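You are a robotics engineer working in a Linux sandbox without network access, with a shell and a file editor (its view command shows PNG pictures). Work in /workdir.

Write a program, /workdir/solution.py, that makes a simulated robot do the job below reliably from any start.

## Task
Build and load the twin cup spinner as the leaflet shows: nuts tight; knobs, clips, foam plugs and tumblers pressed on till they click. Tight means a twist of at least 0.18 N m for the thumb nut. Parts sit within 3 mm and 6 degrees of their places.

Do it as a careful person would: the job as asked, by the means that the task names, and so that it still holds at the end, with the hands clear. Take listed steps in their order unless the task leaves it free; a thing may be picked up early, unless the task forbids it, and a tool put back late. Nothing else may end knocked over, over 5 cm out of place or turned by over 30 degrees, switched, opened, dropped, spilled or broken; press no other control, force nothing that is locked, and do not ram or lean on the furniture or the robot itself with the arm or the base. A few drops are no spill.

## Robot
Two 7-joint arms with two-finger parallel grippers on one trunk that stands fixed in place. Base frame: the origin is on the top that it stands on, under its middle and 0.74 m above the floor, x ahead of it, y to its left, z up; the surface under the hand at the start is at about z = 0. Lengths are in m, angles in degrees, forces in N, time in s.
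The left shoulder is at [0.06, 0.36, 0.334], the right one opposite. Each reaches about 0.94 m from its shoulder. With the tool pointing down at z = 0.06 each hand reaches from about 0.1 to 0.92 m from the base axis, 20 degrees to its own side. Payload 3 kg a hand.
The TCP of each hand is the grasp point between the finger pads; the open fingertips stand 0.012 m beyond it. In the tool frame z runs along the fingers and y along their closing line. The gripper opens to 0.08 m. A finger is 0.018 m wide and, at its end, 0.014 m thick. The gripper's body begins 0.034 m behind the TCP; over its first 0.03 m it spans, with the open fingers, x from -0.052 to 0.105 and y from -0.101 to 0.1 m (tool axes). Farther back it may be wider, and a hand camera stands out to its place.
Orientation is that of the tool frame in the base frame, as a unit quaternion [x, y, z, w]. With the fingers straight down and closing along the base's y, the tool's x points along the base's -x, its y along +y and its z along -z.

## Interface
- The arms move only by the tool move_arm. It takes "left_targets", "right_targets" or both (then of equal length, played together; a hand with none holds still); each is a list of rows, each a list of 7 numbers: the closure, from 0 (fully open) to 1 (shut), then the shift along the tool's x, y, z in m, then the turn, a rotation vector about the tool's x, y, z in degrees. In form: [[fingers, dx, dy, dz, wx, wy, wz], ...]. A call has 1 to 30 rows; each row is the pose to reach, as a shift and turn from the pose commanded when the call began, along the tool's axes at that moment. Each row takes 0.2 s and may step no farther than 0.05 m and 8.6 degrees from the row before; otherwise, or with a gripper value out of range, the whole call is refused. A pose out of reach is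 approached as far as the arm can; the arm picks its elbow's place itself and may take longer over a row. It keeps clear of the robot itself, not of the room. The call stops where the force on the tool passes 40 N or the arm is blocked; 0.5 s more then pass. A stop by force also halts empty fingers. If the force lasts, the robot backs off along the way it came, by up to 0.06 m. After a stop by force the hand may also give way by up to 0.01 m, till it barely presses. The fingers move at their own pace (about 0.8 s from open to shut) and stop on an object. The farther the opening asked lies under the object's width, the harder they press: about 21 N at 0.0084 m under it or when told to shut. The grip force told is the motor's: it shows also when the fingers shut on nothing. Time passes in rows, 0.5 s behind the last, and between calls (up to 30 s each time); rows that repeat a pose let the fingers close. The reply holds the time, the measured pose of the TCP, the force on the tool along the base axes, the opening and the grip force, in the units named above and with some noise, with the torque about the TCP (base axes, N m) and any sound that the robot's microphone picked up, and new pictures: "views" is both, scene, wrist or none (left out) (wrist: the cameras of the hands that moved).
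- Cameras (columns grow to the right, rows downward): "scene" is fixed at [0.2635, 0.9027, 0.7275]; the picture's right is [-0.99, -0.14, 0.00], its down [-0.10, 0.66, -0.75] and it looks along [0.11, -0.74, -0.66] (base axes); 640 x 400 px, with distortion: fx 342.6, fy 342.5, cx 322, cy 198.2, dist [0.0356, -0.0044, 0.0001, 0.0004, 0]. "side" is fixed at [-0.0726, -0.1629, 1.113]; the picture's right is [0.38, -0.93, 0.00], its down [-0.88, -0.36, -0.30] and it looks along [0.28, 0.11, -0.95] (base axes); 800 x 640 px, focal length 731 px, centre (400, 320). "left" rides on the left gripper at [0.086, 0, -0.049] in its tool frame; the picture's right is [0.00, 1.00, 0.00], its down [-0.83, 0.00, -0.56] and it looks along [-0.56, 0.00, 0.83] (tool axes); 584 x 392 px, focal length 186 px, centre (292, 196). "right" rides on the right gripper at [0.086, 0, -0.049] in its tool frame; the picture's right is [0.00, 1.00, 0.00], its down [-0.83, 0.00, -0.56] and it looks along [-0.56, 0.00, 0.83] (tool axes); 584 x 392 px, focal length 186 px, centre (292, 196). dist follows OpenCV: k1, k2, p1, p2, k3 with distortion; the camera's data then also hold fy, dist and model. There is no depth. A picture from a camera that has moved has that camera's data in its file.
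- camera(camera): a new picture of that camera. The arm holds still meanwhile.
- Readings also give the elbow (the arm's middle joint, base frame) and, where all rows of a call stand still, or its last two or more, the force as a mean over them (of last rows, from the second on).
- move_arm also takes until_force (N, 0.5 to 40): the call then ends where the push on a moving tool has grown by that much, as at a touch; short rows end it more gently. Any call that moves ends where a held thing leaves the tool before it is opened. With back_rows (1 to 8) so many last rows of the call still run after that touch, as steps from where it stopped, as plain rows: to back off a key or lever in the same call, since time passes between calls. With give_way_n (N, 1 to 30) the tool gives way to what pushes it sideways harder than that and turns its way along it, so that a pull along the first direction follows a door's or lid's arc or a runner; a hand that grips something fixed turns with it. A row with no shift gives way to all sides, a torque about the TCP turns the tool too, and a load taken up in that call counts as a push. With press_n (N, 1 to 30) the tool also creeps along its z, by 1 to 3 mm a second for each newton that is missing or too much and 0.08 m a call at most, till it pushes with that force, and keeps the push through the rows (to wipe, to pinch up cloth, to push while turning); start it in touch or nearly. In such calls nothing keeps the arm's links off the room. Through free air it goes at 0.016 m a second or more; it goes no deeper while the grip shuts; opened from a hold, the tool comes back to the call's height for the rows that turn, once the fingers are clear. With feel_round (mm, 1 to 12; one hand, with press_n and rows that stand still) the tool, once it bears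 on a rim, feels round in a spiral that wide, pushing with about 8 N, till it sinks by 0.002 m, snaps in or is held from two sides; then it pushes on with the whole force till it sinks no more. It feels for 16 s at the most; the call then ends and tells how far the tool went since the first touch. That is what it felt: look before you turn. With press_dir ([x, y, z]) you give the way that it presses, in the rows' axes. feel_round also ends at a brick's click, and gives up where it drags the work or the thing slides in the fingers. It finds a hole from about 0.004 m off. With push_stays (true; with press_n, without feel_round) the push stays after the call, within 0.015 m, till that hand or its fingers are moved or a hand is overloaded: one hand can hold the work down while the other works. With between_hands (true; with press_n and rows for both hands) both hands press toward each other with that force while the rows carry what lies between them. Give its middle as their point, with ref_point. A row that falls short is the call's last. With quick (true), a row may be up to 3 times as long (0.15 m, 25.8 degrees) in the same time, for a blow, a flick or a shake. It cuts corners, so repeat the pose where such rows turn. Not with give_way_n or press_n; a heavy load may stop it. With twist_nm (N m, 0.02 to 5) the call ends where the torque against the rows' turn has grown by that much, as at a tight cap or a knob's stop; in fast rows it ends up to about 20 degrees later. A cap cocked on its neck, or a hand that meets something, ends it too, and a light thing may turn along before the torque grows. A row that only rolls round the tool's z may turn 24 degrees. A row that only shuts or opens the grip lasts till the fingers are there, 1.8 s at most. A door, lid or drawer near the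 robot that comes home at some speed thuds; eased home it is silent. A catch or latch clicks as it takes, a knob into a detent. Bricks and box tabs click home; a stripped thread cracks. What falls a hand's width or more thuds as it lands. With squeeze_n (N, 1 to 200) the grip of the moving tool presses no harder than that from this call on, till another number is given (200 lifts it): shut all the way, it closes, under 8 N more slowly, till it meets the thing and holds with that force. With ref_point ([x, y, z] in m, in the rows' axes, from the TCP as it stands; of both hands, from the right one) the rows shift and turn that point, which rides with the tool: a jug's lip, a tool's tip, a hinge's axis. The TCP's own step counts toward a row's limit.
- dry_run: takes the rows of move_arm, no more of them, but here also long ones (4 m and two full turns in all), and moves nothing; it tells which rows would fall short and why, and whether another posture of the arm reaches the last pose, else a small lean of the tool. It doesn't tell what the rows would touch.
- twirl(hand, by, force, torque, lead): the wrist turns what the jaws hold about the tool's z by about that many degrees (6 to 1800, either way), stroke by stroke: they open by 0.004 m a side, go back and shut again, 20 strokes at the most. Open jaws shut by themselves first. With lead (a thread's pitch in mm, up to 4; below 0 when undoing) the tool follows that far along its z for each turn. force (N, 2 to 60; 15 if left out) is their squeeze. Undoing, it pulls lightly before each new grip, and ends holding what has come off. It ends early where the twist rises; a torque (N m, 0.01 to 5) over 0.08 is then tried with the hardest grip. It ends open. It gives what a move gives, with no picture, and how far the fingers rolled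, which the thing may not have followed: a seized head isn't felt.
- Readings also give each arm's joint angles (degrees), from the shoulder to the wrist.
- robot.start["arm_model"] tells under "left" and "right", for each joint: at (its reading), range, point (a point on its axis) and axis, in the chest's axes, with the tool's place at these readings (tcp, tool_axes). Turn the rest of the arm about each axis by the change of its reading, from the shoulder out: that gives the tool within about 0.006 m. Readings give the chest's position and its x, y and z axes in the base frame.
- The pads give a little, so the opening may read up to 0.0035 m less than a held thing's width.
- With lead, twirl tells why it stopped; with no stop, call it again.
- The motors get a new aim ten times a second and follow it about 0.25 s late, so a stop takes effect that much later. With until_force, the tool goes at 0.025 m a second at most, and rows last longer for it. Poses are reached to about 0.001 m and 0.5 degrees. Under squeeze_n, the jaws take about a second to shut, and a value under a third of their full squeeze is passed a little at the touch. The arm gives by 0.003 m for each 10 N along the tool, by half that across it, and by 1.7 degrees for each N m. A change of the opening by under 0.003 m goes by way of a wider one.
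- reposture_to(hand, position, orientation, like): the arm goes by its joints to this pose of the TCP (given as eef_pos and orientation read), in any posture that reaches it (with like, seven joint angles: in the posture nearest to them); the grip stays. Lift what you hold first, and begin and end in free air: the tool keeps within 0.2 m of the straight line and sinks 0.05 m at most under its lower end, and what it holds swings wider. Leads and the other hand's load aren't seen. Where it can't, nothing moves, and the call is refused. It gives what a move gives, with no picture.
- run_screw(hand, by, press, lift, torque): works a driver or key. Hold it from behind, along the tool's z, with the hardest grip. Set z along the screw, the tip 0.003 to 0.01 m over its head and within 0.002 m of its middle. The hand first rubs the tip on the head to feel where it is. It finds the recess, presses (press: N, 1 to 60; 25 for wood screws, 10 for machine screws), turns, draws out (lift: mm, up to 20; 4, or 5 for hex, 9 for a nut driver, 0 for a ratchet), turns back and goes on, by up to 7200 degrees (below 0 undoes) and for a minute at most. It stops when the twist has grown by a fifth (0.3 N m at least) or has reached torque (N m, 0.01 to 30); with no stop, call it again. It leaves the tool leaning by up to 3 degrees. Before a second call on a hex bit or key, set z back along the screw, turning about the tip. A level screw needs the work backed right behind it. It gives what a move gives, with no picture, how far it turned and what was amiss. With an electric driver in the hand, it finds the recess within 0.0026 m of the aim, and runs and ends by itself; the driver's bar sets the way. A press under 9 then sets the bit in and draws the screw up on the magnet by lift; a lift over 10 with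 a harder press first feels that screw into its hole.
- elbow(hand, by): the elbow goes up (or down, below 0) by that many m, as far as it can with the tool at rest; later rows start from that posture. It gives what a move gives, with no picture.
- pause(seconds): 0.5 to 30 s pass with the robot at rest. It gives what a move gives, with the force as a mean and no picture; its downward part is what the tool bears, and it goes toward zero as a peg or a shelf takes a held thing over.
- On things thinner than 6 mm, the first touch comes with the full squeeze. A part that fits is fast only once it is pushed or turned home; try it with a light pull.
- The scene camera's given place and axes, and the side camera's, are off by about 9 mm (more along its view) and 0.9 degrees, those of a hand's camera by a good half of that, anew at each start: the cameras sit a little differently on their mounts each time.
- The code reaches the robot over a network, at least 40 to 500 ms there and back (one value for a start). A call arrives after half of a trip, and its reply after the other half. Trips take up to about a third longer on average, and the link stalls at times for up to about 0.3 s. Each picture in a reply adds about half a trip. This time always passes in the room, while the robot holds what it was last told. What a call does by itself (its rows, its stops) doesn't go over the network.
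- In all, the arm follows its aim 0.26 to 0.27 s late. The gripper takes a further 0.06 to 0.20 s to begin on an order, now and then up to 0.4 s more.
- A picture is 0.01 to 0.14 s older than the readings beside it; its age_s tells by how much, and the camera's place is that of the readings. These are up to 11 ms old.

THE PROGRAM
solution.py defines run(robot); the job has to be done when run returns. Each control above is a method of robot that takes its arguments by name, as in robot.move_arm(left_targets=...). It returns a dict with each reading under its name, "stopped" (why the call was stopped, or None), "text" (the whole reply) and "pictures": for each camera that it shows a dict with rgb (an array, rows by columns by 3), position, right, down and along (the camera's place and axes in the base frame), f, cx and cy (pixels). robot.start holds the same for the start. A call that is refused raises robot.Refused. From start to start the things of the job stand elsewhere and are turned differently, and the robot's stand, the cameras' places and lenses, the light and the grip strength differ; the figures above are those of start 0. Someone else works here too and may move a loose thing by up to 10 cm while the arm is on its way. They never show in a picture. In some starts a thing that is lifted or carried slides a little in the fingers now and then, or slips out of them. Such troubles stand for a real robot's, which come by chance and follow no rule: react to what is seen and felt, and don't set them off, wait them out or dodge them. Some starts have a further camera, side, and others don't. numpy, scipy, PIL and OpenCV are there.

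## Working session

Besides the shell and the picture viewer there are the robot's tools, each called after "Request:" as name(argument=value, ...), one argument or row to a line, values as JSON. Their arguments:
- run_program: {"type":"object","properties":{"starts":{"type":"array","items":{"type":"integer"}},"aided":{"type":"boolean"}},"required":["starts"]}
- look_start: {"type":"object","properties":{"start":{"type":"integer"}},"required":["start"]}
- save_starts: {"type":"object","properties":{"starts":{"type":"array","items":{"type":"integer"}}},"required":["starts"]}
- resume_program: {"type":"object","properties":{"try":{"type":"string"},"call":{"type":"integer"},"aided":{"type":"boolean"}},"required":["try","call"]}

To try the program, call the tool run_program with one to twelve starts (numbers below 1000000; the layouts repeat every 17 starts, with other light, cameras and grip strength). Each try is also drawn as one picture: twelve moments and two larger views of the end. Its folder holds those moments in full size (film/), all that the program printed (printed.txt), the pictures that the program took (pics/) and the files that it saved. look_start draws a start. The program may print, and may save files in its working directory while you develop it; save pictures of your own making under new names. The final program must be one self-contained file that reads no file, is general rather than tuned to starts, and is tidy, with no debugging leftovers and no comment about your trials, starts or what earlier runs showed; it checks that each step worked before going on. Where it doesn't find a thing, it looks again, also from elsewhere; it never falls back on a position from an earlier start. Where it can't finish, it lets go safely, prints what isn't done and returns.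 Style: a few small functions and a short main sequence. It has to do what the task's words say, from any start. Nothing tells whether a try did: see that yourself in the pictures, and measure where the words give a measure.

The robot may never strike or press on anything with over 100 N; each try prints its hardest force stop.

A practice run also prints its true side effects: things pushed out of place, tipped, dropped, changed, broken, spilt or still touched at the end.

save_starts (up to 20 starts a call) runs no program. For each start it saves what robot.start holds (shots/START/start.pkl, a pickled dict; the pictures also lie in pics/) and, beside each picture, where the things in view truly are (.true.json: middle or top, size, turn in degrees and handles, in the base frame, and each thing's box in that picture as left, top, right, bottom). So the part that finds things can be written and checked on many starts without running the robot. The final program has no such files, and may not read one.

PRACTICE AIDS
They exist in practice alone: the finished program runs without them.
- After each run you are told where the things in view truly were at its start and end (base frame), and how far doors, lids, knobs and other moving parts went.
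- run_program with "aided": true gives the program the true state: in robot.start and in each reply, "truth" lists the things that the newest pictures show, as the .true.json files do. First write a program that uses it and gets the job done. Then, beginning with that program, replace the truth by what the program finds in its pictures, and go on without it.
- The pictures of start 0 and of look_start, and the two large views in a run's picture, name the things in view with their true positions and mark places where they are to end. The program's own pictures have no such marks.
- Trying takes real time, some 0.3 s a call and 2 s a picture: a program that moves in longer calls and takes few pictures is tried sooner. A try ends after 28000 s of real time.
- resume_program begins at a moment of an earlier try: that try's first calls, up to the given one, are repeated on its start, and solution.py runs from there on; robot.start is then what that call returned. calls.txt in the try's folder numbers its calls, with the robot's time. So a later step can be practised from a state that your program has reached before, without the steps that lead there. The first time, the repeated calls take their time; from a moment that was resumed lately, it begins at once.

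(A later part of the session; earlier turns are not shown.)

```bash
cd /workdir; cat src/30_kin.py src/40_arm.py
```

```text
# ---------------------------------------------------------------- the arms' geometry

CAMERA = pose((86, 0, -49), (-26.76, -26.76, 87.09))  # a hand camera's nominal mount
PALM = Shape(Solid(23, 102, (-62, -34), 8), Solid(32, 104, (-132, -62), 20),
             Solid((76, 106), 16, (-72, -34)), Solid((25, 85), 10, (-100, -60)),
             Solid((-53, -25), 15, (-95, -46)), step=14.0)
FINGER = np.array([(x, y, z) for z, half, thick in ((12, 9, 14), (4, 9, 14), (-4, 9, 14), (-10, 9.5, 18), (-16, 10, 22),
                                                    (-22, 10.5, 26.5), (-30, 10.5, 26.5))
                   for x in (-half, 0, half) for y in (0, thick / 2, thick)])
HAND_BALLS, HAND_RADIUS = np.array([(0, -70, -80), (0, 0, -80), (0, 70, -80), (70, 0, -65), (0, 0, -20)], float), 42.0


def hand_points(gap):
    finger = FINGER + gap / 2 * Y
    return np.vstack([PALM.skin, finger, finger * (1, -1, 1)])


def spin(axis, angles):
    """Rotation matrices about one axis."""
    cross, angles = np.cross(np.eye(3), axis), np.radians(angles)[..., None, None]
    return np.eye(3) + np.sin(angles) * cross + (1 - np.cos(angles)) * (cross @ cross)


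def rotate(matrices, vectors):
    return (matrices @ vectors[..., None])[..., 0]


def angle_about(axis, first, second):
    along = (first @ axis) * (second @ axis)
    return np.degrees(np.arctan2(np.cross(first, second) @ axis, (first * second).sum(-1) - along))


def two_turns(outer, inner, first, second, sign):
    """The angles about two square axes that carry one vector to another; NaN where there are none."""
    a, b = second @ outer, first @ inner
    with np.errstate(invalid='ignore'):
        c = sign * np.sqrt((first * first).sum(-1) - a * a - b * b)
    middle = a[..., None] * outer + b[..., None] * inner + c[..., None] * np.cross(outer, inner)
    return angle_about(outer, middle, second), angle_about(inner, first, middle)


class Linkage:
    """The kinematics of one arm."""

    def __init__(self, start, name):
        model = start['arm_model'][name]
        chest = axes_pose(1000 * np.array(start['chest position']), *np.array(start['chest axes'])[[0, 2]])
        self.zero, (self.low, self.high) = np.array(model['at']), np.array(model['range']).T
        self.points = apply(chest, 1000 * np.array(model['point']))
        self.axes = unit(np.array(model['axis']) @ chest[:3, :3].T)
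        self.tool = chest @ axes_pose(1000 * np.array(model['tcp']), *np.array(model['tool_axes'])[[0, 2]])

    def forward(self, postures):
        """The tool's poses and the joints' points and axes."""
        frames, step = np.tile(np.eye(4), (2, len(postures), 1, 1))
        points, axes = np.zeros((2, len(postures), 7, 3))
        for j, (point, axis) in enumerate(zip(self.points, self.axes)):
            points[:, j], axes[:, j] = apply(frames, point[None])[:, 0], frames[:, :3, :3] @ axis
            step[:, :3, :3] = spin(axis, postures[:, j] - self.zero[j])
            step[:, :3, 3] = point - step[:, :3, :3] @ point
            frames = frames @ step
        return frames @ self.tool, points, axes

    def balls(self, postures):
        """The tool's poses, and centres and radii of balls that cover the arm from the shoulder to the hand."""
        tools, points, axes = self.forward(postures)
        shoulder, upper, elbow, wrist = (points[:, j] for j in (1, 2, 3, 5))
        forearm = axes[:, 4] * ((elbow - wrist) * axes[:, 4]).sum(1, keepdims=True)
        balls = [(shoulder + side * 65 * axes[:, 1], 66) for side in (-1, 1)]
        balls += [(shoulder + t * (upper - shoulder), 65) for t in (0.3, 0.55, 0.8)]
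        balls += [(wrist + t * forearm, 62) for t in (0.85, 0.65)]
        for side in (-1, 1):
            balls += [(elbow + side * 58 * axes[:, 3], 62), (wrist + side * 55 * axes[:, 5], 62)]
            balls += [(wrist + t * forearm + side * 60 * axes[:, 5], 48) for t in (0.45, 0.22)]
        balls += [(tools[:, :3, 3] - back * tools[:, :3, 2], 52) for back in (245, 200, 155)]
        return tools, np.stack([b[0] for b in balls], 1), np.array([b[1] for b in balls], float)

    def slack(self, postures):
        return np.minimum(postures - self.low, self.high - postures).min(-1)

    def postures(self, tools, step=12.0):
        """Postures that reach these poses, on every branch and for many angles of the last joint, and whose they are."""
        a, (shoulder, elbow, wrist, last) = self.axes, self.points[[1, 3, 5, 6]]
        which, q7, side = (v.ravel() for v in np.meshgrid(
            np.arange(len(tools)), np.arange(self.low[6] + 5, self.high[6], step) - self.zero[6], (-1, 1)))
        motion, undo = (np.asarray(tools) @ inv(self.tool))[which], spin(a[6], -q7)
        turned = motion[:, :3, :3] @ undo
        back = shoulder - motion[:, :3, 3] - rotate(motion[:, :3, :3], last + undo @ (wrist - last))
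        lower, upper = wrist - elbow, shoulder - elbow
        with np.errstate(invalid='ignore'):
            bend = np.degrees(np.arccos((lower @ lower + upper @ upper - (back * back).sum(1))
                                        / (2 * norm(lower) * norm(upper))))
        now = angle_about(a[3], upper, lower)
        q4 = np.sign(now) * bend - now
        q5, q6 = two_turns(a[4], a[5], rotate(turned.swapaxes(1, 2), back), spin(a[3], -q4) @ upper - lower, side)
        rest, found = turned @ (spin(a[3], q4) @ spin(a[4], q5) @ spin(a[5], q6)).swapaxes(1, 2), []
        for flip in (-1, 1):
            q1, q2 = two_turns(a[0], a[1], np.tile(a[2], (len(q7), 1)), rest @ a[2], flip)
            q3 = angle_about(a[2], a[1], rotate((spin(a[0], q1) @ spin(a[1], q2)).swapaxes(1, 2), rest @ a[1]))
            found.append((np.column_stack([q1, q2, q3, q4, q5, q6, q7]) + self.zero - self.low) % 360 + self.low)
        found = np.vstack(found)
        within = self.slack(found) > 4
        return found[within], np.tile(which, 2)[within]

    def track(self, postures, paths):
        """How each posture changes, by the least joint motion, along its path of tool poses; NaN where it can't."""
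        trail = [postures]
        for tools in np.swapaxes(paths, 0, 1):
            for _ in range(3):
                now, points, axes = self.forward(postures)
                error = np.c_[(tools - now)[:, :3, 3], 5 * turn_of(tools[:, :3, :3] @ now[:, :3, :3].swapaxes(1, 2))]
                jacobian = np.dstack([np.cross(axes, now[:, None, :3, 3] - points) * np.pi / 180, 5 * axes])
                weights = np.linalg.solve(jacobian.swapaxes(1, 2) @ jacobian + 0.02 * np.eye(6), error[..., None])
                postures = postures + np.clip(jacobian @ weights, -25, 25)[..., 0]
            trail.append(np.where(norm(error, axis=1, keepdims=True) < 3, postures, np.nan))
        return np.stack(trail, 1)

    def strain(self, postures):
        """A cost for cramped, stretched or twisted postures."""
        cramped = 2.5 * np.maximum(18 - self.slack(postures), 0) + 1.5 * np.maximum(55 - postures[..., 3], 0)
        return cramped + abs(postures) @ (0.05, 0, 0.15, 0, 0.15, 0, 0)


def distance_in_joints(first, second):
    return 0.2 * abs(first - second).max(-1) + 0.05 * abs(first - second).sum(-1)


# ---------------------------------------------------------------- moving the arms

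OPEN = 80.0
BASE = Shape(Solid((-150, 76), 92, (0, 25), 70), Solid((-130, 70), 70, (0, 140), 68), cylinder(60, (0, 334)))
MAST = Shape(cylinder(24, (0, 830)), Solid((-40, 120), 70, (740, 950)))
MAST_FOOT = Shape(Solid((-95, 85), 34, (60, 105), 10), cylinder(50, (0, 60), at=(10, 0)))


class Cell:
    """The robot, its last readings and all that is known to stand round it."""

    def __init__(self, robot):
        self.robot, self.reading = robot, robot.start
        self.arms = [Arm(self, name) for name in ('left', 'right')]
        self.fixtures = [Thing('bench', Shape(Solid(3000, 3000, (-500, 0))), pose()),
                         Thing('mast', MAST, pose((10, 0, 90), -13 * Y)), Thing('mast', MAST_FOOT, pose())]
        self.fixtures += [Thing('base', BASE, pose(arm.points[1] * (1, 1, 0))) for arm in self.arms]
        self.room, self.parts, self.plate = {}, [], Thing('plate', PLATE)
        self.plate.kind = Kind(PLATE, 1, 1, RIB_GRASPS, 0 * Z, 0)
        self.failures = []  # tool poses in which something went wrong

    def obstacles(self, *but):
        held = [arm.load for arm in self.arms] + [part for part in self.parts if part.astray]
        return [thing for thing in (*self.fixtures, *self.room.values(), self.plate, *self.parts)
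                if thing.pose is not None and thing not in but and thing not in held]

    def choose_homes(self):
        """Picks for each arm a high posture to wait in, turned outward as far as the walls allow."""
        homes = np.array([(-turn, -25, 0, 115, 0, 85, 0) for turn in (75, 50, 25, 0)], float)
        for arm in self.arms:
            arm.home = homes[np.argmax(np.r_[arm.body_room(homes[:-1]) > 30, True])]

    def call(self, control, **arguments):
        try:
            self.reading = getattr(self.robot, control)(**arguments)
        except self.robot.Refused as refusal:
            raise Trouble(f'{control} was refused: {refusal}') from None
        return self.reading


class Arm(Linkage):
    def __init__(self, cell, name):
        super().__init__(cell.reading, name)
        self.cell, self.name, self.mount, self.closure = cell, name, CAMERA, 0.0
        self.load, self.hold, self.held_gap = None, None, 0  # what the hand holds, its pose in the tool frame, its width
        self.home, self.trail = None, []  # the posture to wait in; the poses that lead back to free air

    def read(self, key):
        return np.array(self.cell.reading[f'{self.name}_{key}'])

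    @property
    def other(self):
        return next(arm for arm in self.cell.arms if arm is not self)

    @property
    def posture(self):
        return self.read('joint angles')

    @property
    def gap(self):
        return 1000 * self.read('finger_gap')

    @property
    def pose(self):
        return pose(1000 * self.read('eef_pos'), Rotation.from_quat(self.read('orientation')).as_rotvec(degrees=True))

    def body_room(self, postures, other=None):
        """How far the arm, its hand aside, stays from the room and from the other arm in the given posture."""
        tools, balls, radii = self.balls(postures)
        room = clearance(balls[:, 4:], self.cell.obstacles(), radii[4:])
        hand = apply(tools, HAND_BALLS)
        folded = (norm(hand[:, :, None] - balls[:, None, :7], axis=-1) - radii[:7] - HAND_RADIUS).min((1, 2))
        room = np.minimum(room, folded)
        if other is not None:
            tool, theirs, sizes = self.other.balls(other[None])
            ours, theirs = np.hstack([balls, hand]), np.vstack([theirs[0], apply(tool[0], HAND_BALLS)])
            hands = np.full(len(HAND_BALLS), HAND_RADIUS)
            apart = cdist(ours.reshape(-1, 3), theirs) - np.r_[sizes, hands]
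            room = np.minimum(room, (apart.min(1).reshape(len(ours), -1) - np.r_[radii, hands]).min(1) - 10)
        return room

    def room(self, postures, other=None):
        """How far the arm, its hand and its load stay from everything else."""
        points = hand_points(self.gap)[::3]
        if self.load:
            points = np.vstack([points, apply(self.hold, self.load.shape.skin[::2])])
        hand = clearance(apply(self.forward(postures)[0], points), self.cell.obstacles())
        return np.minimum(hand, self.body_room(postures, self.other.posture if other is None else other))

    def route(self, goal, margin=22.0):
        """Postures that lead clear of everything from the present one to the goal."""
        ends = np.array([self.posture, goal])
        slack = np.minimum(self.room(ends) - 2, margin)

        def free(first, last):
            steps = np.linspace(first, last, int(abs(last - first).max() / 2.5) + 3)
            needed = np.min(slack + 0.6 * abs(steps[:, None] - ends).max(-1), 1).clip(max=margin)
            return all((self.room(steps[k::n]) >= needed[k::n]).all() for k, n in ((2, 6), (0, 1)))

        if free(*ends):
            return [goal]
        trees = [[[end]] for end in ends]
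        for spread in (10, 25, 45, 70):
            shares = RANDOM.uniform(0, 1, (150, 1))
            vias = ends[0] + shares * (goal - ends[0]) + RANDOM.normal(0, spread, (150, 7))
            vias = vias.clip(self.low + 12, self.high - 12)
            vias = vias[self.room(vias) > margin + 5]
            for via in vias[np.argsort(norm(vias[:, None] - ends, axis=-1).sum(1))][:20]:
                nearest = [sorted(tree, key=lambda way: len(way) * 60 + norm(way[-1] - via))[:2] for tree in trees]
                ways = [next((way + [via] for way in near if free(way[-1], via)), None) for near in nearest]
                if all(ways):
                    return ways[0][1:] + ways[1][-2::-1]
                for tree, way in zip(trees, ways):
                    tree += [way] if way else []
        raise Trouble(f'no free way for the {self.name} arm')

    def travel(self, goal, tool=None):
        """Goes by the joints to a posture, ending exactly on the tool's pose if one is given."""
        stops, last = [], self.posture
        for via in self.route(goal):
            stops, last = stops + self.legs(last, via), via
        for stop in stops:
            target = tool if tool is not None and stop is stops[-1] else self.forward(stop[None])[0][0]
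            self.checked(self.cell.call(
                'reposture_to', hand=self.name, position=(target[:3, 3] / 1000).tolist(), like=stop.tolist(),
                orientation=Rotation.from_matrix(target[:3, :3]).as_quat().tolist()))
            if abs(self.posture - stop).max() > 25:
                raise Trouble(f'the {self.name} arm took another posture')

    def legs(self, first, last):
        """Splits a move by the joints until the tool keeps near a straight line in each leg."""
        path = self.forward(np.linspace(first, last, 7))[0][:, :3, 3]
        bulge, sag = norm(path - np.linspace(*path[[0, -1]], 7), axis=1).max(), path[[0, -1], 2].min() - path[:, 2].min()
        if bulge < 120 and sag < 25 and abs(last - first).max() < 130:
            return [last]
        return self.legs(first, (first + last) / 2) + self.legs((first + last) / 2, last)

    def checked(self, reply):
        if reply['stopped']:
            raise Trouble(f"the {self.name} arm stopped: {reply['stopped']}")
        return reply

    def play(self, tools, closures=None, start=None, **options):
        """Runs the tool through poses in one call; start is the commanded pose, if that isn't the measured one."""
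        steps = inv(self.pose if start is None else start) @ np.array(tools)
        closures = closures or [self.closure] * len(tools)
        rows, self.closure = np.c_[closures, steps[:, :3, 3] / 1000, turn_of(steps)], closures[-1]
        return self.cell.call('move_arm', **{f'{self.name}_targets': rows.tolist()}, **options)

    def slide(self, tool, step=25.0, **options):
        """Moves the tool along a straight line; tells whether it got there without a touch."""
        tools = between(self.pose, tool, step, 7.0)
        for k in range(0, len(tools), 28):
            reply = self.play(tools[k:k + 28], **options)
            if reply['stopped'] and 'until_force' in options:
                return False
            self.checked(reply)
        if norm(self.pose[:3, 3] - tool[:3, 3]) > 5 or norm(turn_of(inv(self.pose) @ tool)) > 3:
            raise Trouble(f'the {self.name} arm fell short')
        return True

    def still(self, rows=1, **options):
        """Rows without any shift, for the fingers or for pressing."""
        targets = [[self.closure] + [0.0] * 6] * rows
        return self.cell.call('move_arm', **{f'{self.name}_targets': targets}, **options)

    def jaws(self, gap, **options):
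        self.closure = float(np.clip(1 - gap / OPEN, 0, 1))
        return self.still(**options)

    def best_posture(self, tools, margin=25.0):
        """Of all ways to reach one of these poses, the roomy one that is nearest: its cost, the posture, the pose."""
        postures, which = self.postures(tools)
        cost = self.strain(postures) + distance_in_joints(postures, self.posture)
        order = np.argsort(cost)[:300]
        for chunk in np.array_split(order, len(order) // 30 + 1) if len(order) else ():
            for k in chunk[self.room(postures[chunk], self.other.home) > margin]:
                return cost[k], postures[k], tools[which[k]]
        return np.inf, None, None

    def ways(self, paths, costs, groups):
        """The best ways to run through paths of tool poses: their costs, first postures and paths' numbers."""
        postures, which = self.postures(paths[:, 0])
        rank = costs[which] + self.strain(postures)
        for key, most in ((which, 6), (groups[which], 40)):
            rank[rank_within(key, rank) >= most] = np.inf
        best = np.argsort(rank)[:min(np.isfinite(rank).sum(), 500)]
        trails, which = self.track(postures[best], paths[which[best], 1:]), which[best]
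        good = self.slack(trails).min(1) > 3
        if not good.any():
            return [], [], which[good]
        trails, which = trails[good], which[good]
        room = self.body_room(trails[:, 1::2].reshape(-1, 7), self.other.home).reshape(len(which), -1).min(1)
        cost = costs[which] + self.strain(trails).max(1) + 2 * np.maximum(25 - room, 0)
        cost += 0.2 * abs(np.diff(trails, axis=1)).max((1, 2))
        return cost[room > 4], trails[room > 4, 0], which[room > 4]

    def go(self, posture, tool):
        self.other.park()
        self.travel(posture, tool)

    def park(self):
        if abs(self.posture - self.home).max() > 12:
            self.travel(self.home)


def rank_within(groups, costs):
    """For each entry, how many of its group cost less."""
    order, ranks = np.lexsort((costs, groups)), np.zeros(len(costs), int)
    ranks[order] = np.arange(len(costs)) - np.searchsorted(groups[order], groups[order])
    return ranks
```

```bash
cd /workdir; cat src/50_vision.py src/60_plan.py
```

```text
# ---------------------------------------------------------------- seeing

ON_BENCH = (8, 8, 0, 0, 0, 8)  # how far a fit may shift and turn a thing


COLOURS = {  # tests on the tints of red and blue and on the lightness
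    'gold': lambda r, b, light: (r > 0.02) & (b < -0.09) & (r < 0.03 - b),
    'red': lambda r, b, light: (r > 0.4) & (b < 0.22 * r) & (b > -0.5 * r),
    'pink': lambda r, b, light: (r > 0.25) & (b > 0.22 * r),
    'green': lambda r, b, light: (r < -0.15) & (b < -0.1),
    'blue': lambda r, b, light: (b - r > 0.09) & (r < 0) & (b > 0),
    'black': lambda r, b, light: (light < -0.5) & (np.hypot(r, b) < 0.16),
    'white': lambda r, b, light: (light > -0.9) & (np.hypot(r, b) < 0.08),
}


def grain(tones):
    """Per pixel, how plainly an edge passes, with twice its normal's angle as the phase."""
    smooth = cv2.GaussianBlur(tones, (0, 0), 0.7)
    dx, dy = (cv2.Sobel(smooth, -1, k, 1 - k, scale=1 / 8) for k in (1, 0))
    xx, xy, yy = (cv2.GaussianBlur(a @ np.ones(3, np.float32), (0, 0), 0.8) for a in (dx * dx, dx * dy, dy * dy))
    return (xx - yy + 2j * xy) / (xx + yy + 0.05)


def facing(normals):
    """What to multiply the grain by, so that edges with these normals count as one."""
    return (normals[..., 0] - 1j * normals[..., 1]) ** 2


class Picture:
    """A hand camera's picture and where the hand was."""

    def __init__(self, arm, shot):
        self.arm, self.rgb, self.focal = arm, shot['rgb'], shot['f']
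        self.middle = np.array([shot['cx'], shot['cy']]) - 0.5
        self.tool = axes_pose(np.zeros(3), unit(np.array(shot['right'])), unit(np.array(shot['along']))) @ inv(CAMERA)
        self.tool[:3, 3] = arm.pose[:3, 3]
        half = arm.gap / 2
        fingers = [Solid(12, y, z) for thick, z in ((18, (-12, 14)), (33, (-36, -8)))
                   for y in mirrored((half - 1.5, half + thick))]
        self.hand = Thing('hand', Shape(Solid(25, 105, (-100, -32)), *fingers), self.tool)

    @property
    def camera(self):
        return self.tool @ self.arm.mount

    @cached_property
    def tones(self):
        return np.sqrt(self.rgb.astype(np.float32) + 4)

    @cached_property
    def grain(self):
        return grain(self.tones)

    @cached_property
    def clear(self):
        """Per pixel, whether the view goes past the hand."""
        rows, columns = np.mgrid[2:self.rgb.shape[0]:4, 2:self.rgb.shape[1]:4]
        rays = np.c_[(np.c_[columns.ravel(), rows.ravel()] - self.middle) / self.focal, np.ones(rows.size)]
        seen = self.shows(apply(self.camera, 300 * rays)).reshape(rows.shape)
        return cv2.resize(seen.astype(np.float32), self.rgb.shape[1::-1])

    @cached_property
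    def tints(self):
        """Per pixel, the logarithms of red and of blue against green, and of the lightness, all against the bench."""
        red, green, blue = np.log(cv2.GaussianBlur(self.rgb.astype(np.float32), (0, 0), 0.8) + 8).transpose(2, 0, 1)
        tints = np.dstack([red - green, blue - green, (red + green + blue) / 3])
        upper = tints[:300:4, ::4].reshape(-1, 3)
        return tints - np.median(upper[norm(upper[:, :2], axis=1) < 0.25], 0)

    def project(self, points):
        local = apply(inv(self.camera), points)
        return self.focal * local[..., :2] / np.maximum(local[..., 2:], 1) + self.middle

    def sample(self, field, pixels):
        columns, rows = np.moveaxis(np.rint(pixels).astype(int), -1, 0)
        return field[rows.clip(0, field.shape[0] - 1), columns.clip(0, field.shape[1] - 1)]

    def shows(self, points, hiders=()):
        """Which points lie in the picture, with neither the hand nor these things in front."""
        pixels, eye = self.project(points), self.camera[:3, 3]
        seen = ((pixels > 4) & (pixels < np.array(self.rgb.shape[1::-1]) - 5)).all(1)
        rays = unit(points - eye)
        for thing in (self.hand, *hiders):
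            to_local, offset = inv(thing.pose), thing.centre - eye
            near = seen & (offset @ offset - (rays @ offset) ** 2 < norm(thing.shape.size / 2) ** 2)
            if near.any():
                seen[near] = ~thing.shape.hides(apply(to_local, points[near]), apply(to_local, eye)[0])
        return seen

    def outline(self, shape, place, hiders=()):
        """The visible edge points of a shape at a place, with their pixels and normals in the picture."""
        points, tangents = shape.edges(apply(inv(place), self.camera[:3, 3])[0])
        points, tangents = apply(place, points), tangents @ place[:3, :3].T
        seen = self.shows(points, hiders)
        pixels = self.project(points[seen])
        return points[seen], pixels, unit(self.project(points[seen] + tangents[seen]) - pixels)[:, ::-1] * (1, -1)

    def edge_offsets(self, pixels, normals, reach):
        """How far along each normal the likeliest edge lies, and how plain it is (0 to 1)."""
        steps = np.arange(-reach - 2, reach + 2.1, 0.5)
        line = pixels[:, None] + steps[:, None] * normals[:, None]
        beside = (normals[:, ::-1] * (1, -1))[:, None]
        profile = sum(cv2.remap(self.tones, (line + k * beside).astype(np.float32), None, cv2.INTER_CUBIC,
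                                borderMode=cv2.BORDER_REPLICATE) for k in (-1, 0, 1)) / 3
        slope = norm(cv2.filter2D(profile, -1, np.array([[-0.1, -0.3, -0.35, 0, 0.35, 0.3, 0.1]])), axis=2)
        before, here, after = slope[:, 3:-5], slope[:, 4:-4], slope[:, 5:-3]
        merit = np.where((here >= before) & (here > after), np.minimum(here, 2), 0)
        best = np.arange(len(merit)), (merit * np.exp(-1.4 * (steps[4:-4] / reach) ** 2)).argmax(1)
        fine = (before - after)[best] / 4 / np.minimum((before - 2 * here + after)[best], -1e-6)
        return steps[4:-4][best[1]] + fine.clip(-0.5, 0.5), ((merit[best] - 0.1) / 0.5).clip(0, 1)


def fit(thing, pictures, play=ON_BENCH, hiders=(), reaches=(5, 3, 2, 1.5), axes=np.eye(3), calibrate=()):
    """Moves a thing, and the mounts of the listed arms' cameras, till its edges match the pictures.

    Returns the share of its edges that is found there."""
    play = np.r_[play, [5, 5, 5, 0.6, 0.6, 0.6] * len(calibrate)]
    total, found = np.zeros(len(play)), 0.0
    for reach in reaches:
        rows, offsets, weights, centre = [], [], [], thing.centre
        for picture in pictures:
            points, pixels, normals = picture.outline(thing.shape, thing.pose, hiders)
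            if len(points) < 8:
                continue
            camera = picture.camera
            local = apply(inv(camera), points)
            pull = np.c_[normals, -(normals * local[:, :2]).sum(1) / local[:, 2]] * picture.focal / local[:, 2:]
            world = pull @ camera[:3, :3].T
            mount = -np.c_[pull, np.radians(np.cross(local, pull))]
            rows.append(np.hstack([world @ axes, np.radians(np.cross(points - centre, world)) @ axes]
                                  + [mount * (arm is picture.arm) for arm in calibrate]) * play)
            offset, weight = picture.edge_offsets(pixels, normals, reach)
            offsets.append(offset), weights.append(weight)
        if not rows:
            return 0.0
        rows, offsets, weights = map(np.concatenate, (rows, offsets, weights))
        step = np.zeros(len(play))
        for _ in range(8):
            trust = weights / (1 + ((offsets - rows @ step) * 4 / reach) ** 2)
            step = np.linalg.solve(rows.T * trust @ rows + np.eye(len(play)), rows.T @ (trust * offsets) - total)
        total += step
        found = np.mean(weights * np.exp(-(offsets - rows @ step) ** 2))
        shift, turn, *mounts = (step * play).reshape(-1, 3)
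        thing.pose = pose(axes @ shift) @ turn_about(centre, axes @ turn) @ thing.pose
        for k, arm in enumerate(calibrate):
            arm.mount = arm.mount @ pose(*mounts[2 * k:2 * k + 2])
    return found


def likeness(thing, pictures, hiders=()):
    """How well a thing's edges and colours match the pictures (0 to 1); None if they show too little of it."""
    edges, colours = [], []
    for picture in pictures:
        points, pixels, normals = picture.outline(thing.shape, thing.pose, hiders)
        edges.append((picture.sample(picture.grain, pixels) * facing(normals)).real)
        for colour, points in thing.shape.patches:
            points = points[~thing.shape.hides(points, apply(inv(thing.pose), picture.camera[:3, 3])[0])]
            points = apply(thing.pose, points)
            tints = picture.sample(picture.tints, picture.project(points[picture.shows(points, hiders)]))
            colours.append((colour, COLOURS[colour](*tints.T)))
    shares = [np.concatenate([hits for c, hits in colours if c == colour]) for colour in {c for c, _ in colours}]
    edges = np.concatenate(edges)
    if len(edges) < 25 or not any(map(len, shares)):
        return None
    return edges.mean() * min(1.0, *(hits.mean() / 0.55 for hits in shares if len(hits)))


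class Overhead:
    """Pictures of a patch of the bench, merged into views from straight above for any height."""

    def __init__(self, pictures, low, high, step=3.0):
        self.pictures, self.step, self.layers = pictures, step, {}
        self.grid = np.stack(np.meshgrid(*(np.arange(a, b, step) for a, b in zip(low, high)), 0), -1)[:, :, 0]

    def layer(self, height, colour=None):
        """The share of the pictures that show this colour at this height, or else the grain there."""
        if (height, colour) not in self.layers:
            points, total, weights = self.grid + height * Z, 0, 1e-3
            for picture in self.pictures:
                pixels = picture.project(points).astype(np.float32)
                weight = cv2.remap(picture.clear, pixels, None, cv2.INTER_LINEAR)
                weight *= (300 / norm(points - picture.camera[:3, 3], axis=-1)) ** 2
                view = cv2.remap(picture.tints if colour else picture.tones, pixels, None, cv2.INTER_LINEAR)
                total = total + weight * (COLOURS[colour](*view.transpose(2, 0, 1)) if colour else grain(view))
                weights = weights + weight
            self.layers[height, colour] = (total / (weights + 0.15)).astype(np.float32 if colour else np.complex64)
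        return self.layers[height, colour]

    def gather(self, points, cells, colour=None):
        """The layers' values at these points (rows) round each cell (columns)."""
        offsets = np.rint(points[:, :2] / self.step).astype(int) @ (1, self.grid.shape[1])
        return np.array([self.layer(height, colour).take(cells + offset, mode='clip')
                         for height, offset in zip(np.rint(points[:, 2] / 5) * 5, offsets)])

    def places(self, shape, rest, yaws, count):
        """The poses in which a shape, resting so, best matches from above."""
        points, tangents = shape.edges(apply(inv(rest), 3000 * Z)[0])
        up, tangents = rest[2, :3], tangents @ rest[:3, :3].T
        top = np.flatnonzero((abs(tangents[:, 2]) < 0.2) & (shape.distance(points + 2.5 * up) > 0.05))
        top = top[::len(top) // 90 + 1]
        points, normals = apply(rest, points[top]), np.cross(tangents[top], Z)
        colour, patch = min(shape.patches, key=lambda entry: entry[0] in ('white', 'black'))
        patch = apply(rest, patch[~shape.hides(patch, apply(inv(rest), 3000 * Z)[0])])
        patch = patch[::len(patch) // 12 + 1]
        reach = int(norm(points[:, :2], axis=1).max() / self.step) + 1
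        busy = cv2.blur(abs(self.layer(np.rint(points[:, 2].max() / 5) * 5)), (2 * reach, 2 * reach))
        cells, found = np.flatnonzero(busy > 0.04), []
        for yaw in yaws:
            turn = pose(turn=yaw * Z)
            score = self.gather(apply(turn, patch), cells, colour).mean(0)
            near, score = cells[score > 0.3], score[score > 0.3].clip(max=0.6)
            score *= (facing(apply(turn, normals)) @ self.gather(apply(turn, points), near)).real / len(points)
            found += [(score[k], near[k], turn) for k in np.argsort(-score)[:60] if score[k] > 0.04]
        places, probes = [], shape.skin[::len(shape.skin) // 40 + 1]
        for score, cell, turn in sorted(found, key=lambda entry: -entry[0])[:600]:
            place = turn @ rest
            place[:3, 3] += self.grid.reshape(-1, 3)[cell]
            if len(places) < count and all(shape.distance(apply(inv(p) @ place, probes)).max() > 8 for p in places):
                places.append(place)
        return places


def overlap(thing, others):
    points = np.vstack([thing.shape.skin[::3], [solid.centre for solid in thing.shape.solids]])
    return clearance(apply(thing.pose, points)[None], others)[0] < -3 or any(
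        norm(thing.centre - other.centre) < 15 for other in others)


def search(shape, view, known, count=1, rests=(np.eye(4),), span=360, least=0.25):
    """The best matches of a shape that stand clear of the known things and of each other."""
    matches = []
    for rest in rests:
        yaws = np.arange(0, span, np.degrees(2 * view.step / norm(shape.size[:2]) * 1.5)) if span else [0]
        for place in view.places(shape, rest, yaws, 2 * count + 4):
            thing = Thing('match', shape, place)
            if not overlap(thing, known):
                fit(thing, view.pictures, hiders=known, reaches=(1.3 * view.step, 3, 2))
                matches.append((likeness(thing, view.pictures, known) or 0, thing))
    found = []
    for score, thing in sorted(matches, key=lambda match: -match[0]):
        thing.score = score
        if score > least and len(found) < count and not overlap(thing, known + found):
            found.append(thing)
    return found



# ---------------------------------------------------------------- planning a move

SET_DOWN = 8 * Z


class Way:
    """Tool poses from free air down to a part or its place, the posture to start in, and the fingers' opening."""

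    def __init__(self, site, k, arm, cost, posture):
        self.part, self.grasp, self.path, self.gap = site.part, site.holds[site.groups[k]], site.paths[k], site.gaps[k]
        self.arm, self.cost, self.posture, self.entry = arm, cost, posture, site.entry
        self.place = site.seats[k] @ inv(self.grasp.tool)


def raised(tools, heights):
    tools = np.array(tools)
    tools[..., 2, 3] += heights
    return tools


def lifts(cell, tools, part, lowest):
    """How far to rise from these poses so that hand and load pass over whatever stands near."""
    near = [thing for thing in cell.parts if thing.pose is not None and thing is not part
            and norm((thing.centre - tools[:, :3, 3].mean(0))[:2]) < 260]
    ceiling = max([apply(thing.pose, thing.shape.corners)[:, 2].max() for thing in near] + [20]) + 25
    return np.maximum(ceiling - np.minimum(apply(tools, hand_points(40)[::12])[..., 2].min(1), lowest), 55)


def hand_costs(cell, paths, gaps, part):
    """What it costs to bring the hand along each path, for want of room; infinite if there is too little."""
    flat = [thing for thing in cell.obstacles(part) if thing.name in ('bench', 'plate')]
    others = [thing for thing in cell.obstacles(part) if thing not in flat]
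    costs = np.full(len(paths), np.inf)
    for gap in set(gaps):
        live = np.flatnonzero((gaps == gap) & (paths[:, -1, 2, 2] < 0.05) & (abs(paths[:, -1, 2, 1]) < 0.5))
        for stride, steps in ((9, [-1]), (1, [-1]), (2, range(1, paths.shape[1] - 1))):
            for chunk in np.array_split(live, len(live) * len(steps) // (60 * stride) + 1) if len(live) else ():
                points = apply(paths[chunk][:, steps], hand_points(gap)[::stride]).reshape(len(chunk), -1, 3)
                room = clearance(points, others)
                cost = np.where((room > 1.5) & (clearance(points, flat) > 1.5), 4 * np.maximum(10 - room, 0), np.inf)
                costs[chunk] = cost if stride == 9 else np.maximum(costs[chunk], cost)
            live = live[np.isfinite(costs[live])]
    return costs


def usable_grasps(part):
    """The grasps in which the hand touches the part with its pads alone."""
    return [grasp for grasp in part.kind.grasps
            if part.shape.distance(apply(grasp.tool, hand_points(grasp.width + 5))).min() > 1.8]


class Site:
    """The paths by which a hand gets at a part in some pose: down, then against the entry, then round by a sweep."""

    def __init__(self, cell, part, holds, place, entry=0 * Z, sweep=0):
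        seats = (place @ part.kind.turns @ np.array([grasp.tool for grasp in holds])[:, None]).reshape(-1, 4, 4)
        self.part, self.holds, self.seats, self.entry = part, holds, seats, entry
        self.groups = np.repeat(np.arange(len(holds)), len(part.kind.turns))
        entries = pose(entry) @ seats
        heights = lifts(cell, entries, part, apply(pose(entry) @ place, part.shape.skin)[:, 2].min())
        stops = [raised(entries, height) for height in (heights, (heights + 22) / 2, 22, 0)]
        stops += [pose(entry / 2) @ seats, seats] if entry.any() else []
        stops += [turn_about(place[:3, 3], -turn * Z) @ seats for turn in np.linspace(0, sweep, 5)[1:] if sweep]
        self.paths, self.gaps = np.stack(stops, 1), np.array([grasp.width + 7.0 for grasp in holds])[self.groups]
        self.costs = hand_costs(cell, self.paths, self.gaps, part)
        if not entry.any():
            roomy = np.flatnonzero(np.isfinite(self.costs))
            roomy = roomy[hand_costs(cell, self.paths[roomy], self.gaps[roomy] + 9, part) < self.costs[roomy] + 12]
            self.gaps[roomy] += 9
            self.costs[roomy] -= 12
        self.costs += np.array([grasp.cost / 2 for grasp in holds])[self.groups]
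        for tool in cell.failures:
            self.costs += 60 * (abs(inv(tool) @ self.paths[:, 3] - np.eye(4))[:, :3] < (0.2, 0.2, 0.2, 15)).all((1, 2))
        self.open = set(self.groups[np.isfinite(self.costs)])

    def ways(self, arm, wanted=None):
        """An arm's ways along the open paths, with any grasp or with the wanted ones."""
        live = np.flatnonzero(np.isfinite(self.costs) & np.isin(self.groups, list(wanted or self.open)))
        costs, postures, which = arm.ways(self.paths[live], self.costs[live], self.groups[live])
        return [Way(self, k, arm, cost, posture) for k, cost, posture in zip(live[which], costs, postures)]


def nearest(ways):
    return min(ways, key=lambda way: way.cost + distance_in_joints(way.posture, way.arm.posture), default=None)


def plan_move(cell, source, target):
    """The cheapest move from one site to another by either arm: its cost and its two ways, which may be None."""
    best, shared = (np.inf, None, None), source.open & target.open
    for arm in sorted(cell.arms, key=lambda arm: abs(norm((target.paths[0, -1, :3, 3] - arm.points[1])[:2]) - 480)):
        takes = source.ways(arm, shared) if shared and best[0] > 80 else []
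        puts = target.ways(arm, {source.holds.index(way.grasp) for way in takes}) if takes else []
        if puts:
            first, last = (np.array([way.posture for way in ways]) for ways in (takes, puts))
            costs = np.array([[a.cost + b.cost if a.grasp is b.grasp else np.inf for b in puts] for a in takes])
            costs += distance_in_joints(first[:, None], last) + 0.3 * distance_in_joints(first, arm.posture)[:, None]
            i, j = np.unravel_index(costs.argmin(), costs.shape)
            best = min(best, (costs[i, j], takes[i], puts[j]), key=lambda move: move[0])
    return best


def free_places(cell, part, near):
    """Poses in which a part could rest on a free spot of the bench, those near a point first."""
    spots = np.array(list(itertools.product(range(180, 620, 30), range(-900, 700, 30), [25.0])))
    others = [thing for thing in cell.obstacles(part) if thing.name != 'bench']
    room = clearance(spots[:, None] - 22 * Z, others, norm(part.shape.size[:2]) / 2)
    spots, taken = spots[room > 12][np.argsort((norm(spots - near, axis=1) - 8 * room)[room > 12])], []
    for spot in spots * (1, 1, 0):
        if len(taken) < 8 and all(norm(spot - other) > 110 for other in taken):
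            taken.append(spot)
            for rest, yaw in itertools.product(part.kind.rests, range(0, 360 // part.kind.folds, 45)):
                place = pose(spot, yaw * Z) @ rest
                yield pose((spot - apply(place, part.shape.centre)[0]) * (1, 1, 0)) @ place


def plan_relay(cell, source, target):
    """The first of two moves by way of a free spot, for a part that no single grasp gets to its place."""
    part = source.part
    within_reach = all(any(site.ways(arm) for arm in cell.arms) for site in (source, target))
    for place in free_places(cell, part, (part.centre + target.seats[0, :3, 3]) / 2) if within_reach else ():
        relay = Site(cell, part, source.holds, place)
        if source.open & relay.open and plan_move(cell, relay, target)[1]:
            move = plan_move(cell, source, Site(cell, part, source.holds, place, SET_DOWN))
            if move[1]:
                return move
    return np.inf, None, None


def plan_aside(cell, part):
    """A move that takes one of a part's loose neighbours out of the way."""
    loose = [other for other in cell.parts if other.place is None and 0 < norm(other.centre - part.centre) < 170]
    for other in sorted(loose, key=lambda other: norm(other.centre - part.centre) - other.shape.size[2]):
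        source = Site(cell, other, usable_grasps(other), other.pose)
        for place in free_places(cell, other, other.centre) if source.open else ():
            if norm(place[:3, 3] - part.centre) > 180:
                move = plan_move(cell, source, Site(cell, other, source.holds, place, SET_DOWN))
                if move[1]:
                    return move
    return np.inf, None, None


def plan_strokes(cell, nut, seat):
    """The way to a nut that leaves the hand the widest sweep, and that sweep."""
    holds = [Grasp(pose(turn=turn * Z) @ grasp.tool, grasp.width, grasp.cost)
             for grasp in usable_grasps(nut) for turn in (0, 7.5)]
    for sweep in (75, 60, 45, 30, 15):
        site = Site(cell, nut, holds, seat, NUT_TRAVEL * Z, sweep)
        way = nearest([way for arm in cell.arms for way in site.ways(arm)])
        if way:
            return way, sweep
    raise Trouble('no hand can turn the nut')
```

```bash
cd /workdir; cat src/70_survey.py src/90_main.py
```

```text
# ---------------------------------------------------------------- looking round

def look(arm):
    return Picture(arm, arm.cell.robot.camera(camera=arm.name)['pictures'][arm.name])


def view(arms, eye, target):
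    """A picture of a target from this eye, by whichever of the arms gets there best; None if none does."""
    sight = unit(target - eye)
    camera = axes_pose(eye, unit(np.cross(sight, Y + 0.01)), sight)
    tools = np.array([camera @ pose(turn=roll * Z) @ inv(pose(CAMERA[:3, 3], -22 * Y)) for roll in range(0, 360, 20)])
    options = [(arm, *arm.best_posture(tools)) for arm in arms if not arm.load]
    for arm, _, posture, tool in sorted(options, key=lambda o: o[1] + distance_in_joints(o[0].other.posture, o[0].other.home)):
        if posture is not None:
            try:
                arm.go(posture, tool)
                return look(arm)
            except Trouble as trouble:
                print('Looking from elsewhere:', trouble)
    return None


def views(arms, centre, stations, count):
    """So many pictures from stations round a centre, each given by the eye's offset and the target's."""
    pictures = (view(arms, centre + station[:3], centre + (*station[3:], 0)) for station in np.array(stations, float))
    found = list(itertools.islice(filter(None, pictures), count))
    if not found:
        raise Trouble('no camera gets there')
    return found


def block(name, x, y, top):
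    return Thing(name, Shape(Solid(x, y, (0, top))), pose())


def edge_response(pictures, lines, along):
    """How plainly each line (a row of points on the bench) shows as an edge."""
    total, count, points = 0, 20, lines.reshape(-1, 3)
    for picture in pictures:
        seen = picture.shows(points) & (norm(points - picture.camera[:3, 3], axis=1) < 850)
        pixels = picture.project(points)
        response = -(picture.sample(picture.grain, pixels) * facing(unit(picture.project(points + along) - pixels))).real
        total, count = (a + b.reshape(len(lines), -1).sum(1) for a, b in ((total, response * seen), (count, seen)))
    return total / count


def find_walls(cell, pictures):
    """Takes a wall to stand behind the bench's far edge and beside its right one."""
    middle = cell.plate.pose[:3, 3] * (1, 1, 0)
    for name, outward, along, span, offsets in (('back', X, Y, (220, 700), np.r_[-600:-230:15, 230:600:15]),
                                                ('side', -Y, X, (430, 800), np.r_[-300:330:15])):
        distances = np.arange(*span, 2.0)
        response = edge_response(pictures, middle + distances[:, None, None] * outward + offsets[:, None] * along, along)
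        distance = distances[response.argmax()] if response.max() > 0.15 else span[1]
        wall = Shape(Solid((8, 2000), 2000, (0, 2000)))
        cell.room[name] = Thing('wall', wall, axes_pose(middle + distance * outward, outward, Z))


def find_plate(cell):
    """Looks the bench over from high up and returns the pictures once they show the plate."""
    pictures = []
    for x, y in ((330, 0), (330, 300), (480, -150)):
        for arm, side in zip(cell.arms, (100, -330)):
            pictures += filter(None, [view([arm], np.array([x, y + side, 420.0]), np.array([x + 20, y + side, 0.0]))])
        found = search(PLATE, Overhead(pictures, (0, -900), (800, 700), 6), [], least=0.2) if pictures else []
        if found:
            cell.plate.pose = found[0].pose
            return pictures
    raise Trouble('the plate was not found')


def calibrate(cell, pictures):
    """Finds the cameras' mounts and the plate's pose together, and settles which end of the plate is which."""
    trials = []
    for start in (cell.plate.pose, cell.plate.pose @ pose(turn=180 * Z)):
        cell.plate.pose = start
        for arm in cell.arms:
            arm.mount = CAMERA
        found = fit(cell.plate, pictures, (8, 8, 1, 0, 0, 4), reaches=(10, 7, 5, 3, 2, 1.5, 1.5), calibrate=cell.arms)
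        trials.append((found, cell.plate.pose, [arm.mount for arm in cell.arms]))
    found, cell.plate.pose, mounts = max(trials, key=lambda trial: trial[0])
    for arm, mount in zip(cell.arms, mounts):
        arm.mount = mount
    if found < 0.3:
        raise Trouble('the plate does not match its model')


def find_leaflet(cell, pictures):
    middle, rests = cell.plate.pose[:2, 3], [pose(turn=yaw * Z) @ LEAN for yaw in (-4, 0, 4)]
    found = search(LEAFLET, Overhead(pictures, middle + (0, -300), middle + (400, 300), 5), [cell.plate], 1, rests, 0)
    if not found:
        raise Trouble('the leaflet was not found')
    cell.room['leaflet'] = Thing('leaflet', LEAFLET_STAND, found[0].pose)


def find_parts(cell, overheads, rests=slice(1)):
    """Looks in views from above for the parts that are astray, resting in the chosen ways."""
    for name in SEARCH_ORDER:
        kind, wanted = KINDS[name], [part for part in cell.parts if part.astray and part.name == name]
        known = [thing for thing in cell.obstacles() if thing.name not in ('bench', 'wall', 'unseen', 'rack')]
        found, span = [], 0 if kind.folds == ROUND and rests == slice(1) else 360 // min(kind.folds, 2)
        for overhead in overheads if wanted else ():
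            found += search(kind.shape, overhead, known + found, len(wanted), kind.rests[rests], span, 0.6 * kind.likeness)
            if sum(match.score > 0.8 * kind.likeness for match in found) >= len(wanted):
                overheads = sorted(overheads, key=lambda other: other is not overhead)
                break
        for part, match in zip(wanted, sorted(found, key=lambda match: -match.score)):
            part.pose, part.astray = match.pose, False


def scan_sides(cell, shift=0):
    """Views from above of the bench on either side of the plate."""
    overheads = []
    for side in (1, -1):
        centre = np.array([360 + shift, cell.plate.pose[1, 3] + 370 * side, 0])
        stations = np.array([(0, -170, 265, 0, -40), (-20, -20, 335, 0, 0), (-110, 60, 280, -70, 0),
                             (90, 50, 280, 60, 0), (190, -30, 290, 190, 0)]) * (1, side, 1, 1, side)
        overheads.append(Overhead(views(cell.arms, centre, stations, 5), (60, centre[1] - 290), (740, centre[1] + 290)))
    return overheads


def survey(cell):
    """Finds the plate, the walls, the leaflet and all the parts."""
    cell.room = {'unseen': block('unseen', (100, 2000), 2000, 135), 'leaflet': block('leaflet', (400, 2000), 2000, 280),
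                 'back': block('wall', (680, 2000), 2000, 2000), 'side': block('wall', 2000, (-2000, -530), 2000)}
    cell.choose_homes()
    pictures = find_plate(cell)
    find_walls(cell, pictures)
    x, y = cell.plate.pose[:2, 3]
    cell.room['leaflet'] = block('leaflet', (x + 200, 2000), (y - 300, y + 300), 270)
    stations = np.array([(-30, 60, 260, 0, 0), (50, -100, 240, 0, 0), (-80, 200, 240, 0, 50), (0, 280, 260, 0, 60),
                         (-60, -40, 300, 0, 0), (40, 140, 300, 0, 0)])
    close = [picture for arm, side in zip(cell.arms, (1, -1))
             for picture in views([arm], np.array([x, y, 0]), stations * (1, side, 1, 1, side), 3)]
    calibrate(cell, close)
    find_leaflet(cell, close)
    cell.parts = [Part(name) for name, _ in leaflet_steps()]
    for shift in (0, -50):
        overheads = scan_sides(cell, shift)
        find_walls(cell, [picture for overhead in overheads for picture in overhead.pictures])
        find_parts(cell, overheads + [Overhead(close, (60, y - 200), (740, y + 200))])
        if not any(part.astray for part in cell.parts):
            break
    else:
        raise Trouble('not found: ' + ', '.join(part.name for part in cell.parts if part.astray))
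    first, second = (part.pose for part in cell.parts if 'arm' in part.name)
    cell.room['rack'] = Thing('rack', RACK, pose((second - first)[:3, 3] / 2 - first[2, 3] * Z) @ first)
    del cell.room['unseen']
    cell.choose_homes()


def seek(cell, part):
    """Finds a part that has been moved or dropped: near where it last was, or else anywhere on the bench."""
    centre = part.centre * (1, 1, 0)
    cell.room['unseen'] = block('unseen', centre[0] + np.array([-200, 200]), centre[1] + np.array([-200, 200]), 135)
    stations = [(0, 0, 270, 0, 0), (-110, 50, 250, -20, 0), (70, -100, 250, 0, -20), (70, 110, 250, 0, 20),
                (-80, -110, 270, 0, 0), (150, 0, 290, 30, 0), (0, 200, 300, 0, 30), (0, -200, 300, 0, -30)]
    try:
        for wide in (False, True):
            overheads = scan_sides(cell) if wide else [
                Overhead(views(cell.arms, centre, stations, 4), centre[:2] - 240, centre[:2] + 240)]
            find_parts(cell, overheads)
            if not part.astray:
                return
    finally:
        del cell.room['unseen']
    raise Trouble(f'the {part.name} is lost')


# ---------------------------------------------------------------- the job

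def plan_pick(cell, name, goal, entry):
    """Ways to take a loose part of a kind and to bring it to its goal, or else to a spot on the way there."""
    loose = [part for part in cell.parts if part.name == name and part.place is None]
    holds = usable_grasps(loose[0])
    sites = [(Site(cell, part, holds, part.pose), Site(cell, part, holds, goal, entry)) for part in loose]
    _, first, second = min((plan_move(cell, *pair) for pair in sites), key=lambda move: move[0])
    if first:
        return first, second, True
    detours = itertools.chain((plan_relay(cell, *pair) for pair in sites), (plan_aside(cell, part) for part in loose))
    for _, first, second in detours:
        if first:
            return first, second, False
    raise Trouble(f'no hand can bring the {name} to its place')


def plan_put(arm, goal=None, entry=None):
    """A way to bring the load, held as it is, to its goal, or else to a free spot."""
    cell, part = arm.cell, arm.load
    holds = [Grasp(inv(arm.hold), arm.held_gap + 1, 0)]
    places = ((place, SET_DOWN) for place in free_places(cell, part, arm.pose[:3, 3]))
    for place, way_in in itertools.chain([(goal, entry)] if goal is not None else [], places):
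        way = nearest(Site(cell, part, holds, place, way_in).ways(arm))
        if way:
            return way, place is goal
    raise Trouble(f'there is nowhere to put the {part.name}')


def recover(cell):
    """Gets the hands back to free air, and notes a load that is gone."""
    for arm in cell.arms:
        if arm.load and abs(arm.gap - arm.held_gap) > 4:
            arm.load.pose, arm.load.astray, arm.load = arm.pose @ arm.hold, True, None
        elif arm.trail and not arm.load and arm.read('grasp_force') > 5:
            arm.jaws(arm.gap + 8)
        back_out(arm)


def persist(cell, action, *arguments):
    """Does something, and tries again after a mishap."""
    for attempt in range(TRIES):
        try:
            recover(cell)
            for part in cell.parts:
                if part.astray:
                    seek(cell, part)
            return action(cell, *arguments)
        except Trouble as trouble:
            if attempt == TRIES - 1:
                raise
            print('Trying again:', trouble)


def install(cell, name, place):
    """Brings a part of a kind to a place on the plate, if need be by way of the bench, and returns it."""
    for _ in range(4):
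        goal, entry = cell.plate.pose @ place, cell.plate.pose[:3, :3] @ KINDS[name].entry
        holder = next((arm for arm in cell.arms if arm.load), None)
        if holder:
            way, final = plan_put(holder, goal, entry)
        else:
            first, way, final = plan_pick(cell, name, goal, entry)
            take(cell, first)
        if final:
            mount(cell, way)
            return way.part
        set_down(cell, way)
    raise Trouble(f'the {name} cannot be turned the right way')


def withdraw(cell):
    """Sets down what a hand still holds, and takes both hands clear."""
    for arm in cell.arms:
        if arm.load:
            set_down(cell, plan_put(arm)[0])
    for arm in cell.arms:
        arm.park()


def run(robot):
    cell, steps = Cell(robot), leaflet_steps()
    try:
        survey(cell)
        persist(cell, make_room)
        while steps:
            part = persist(cell, install, *steps[0])
            if part.name == 'nut':
                persist(cell, tighten, part)
            del steps[0]
        print('The spinner is built and loaded.')
    except Trouble as trouble:
        print(f'Stopped: {trouble}. Not done:', ', '.join(name for name, _ in steps))
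    try:
        recover(cell)
        withdraw(cell)
    except Trouble as trouble:
        print('The hands are not clear:', trouble)
```

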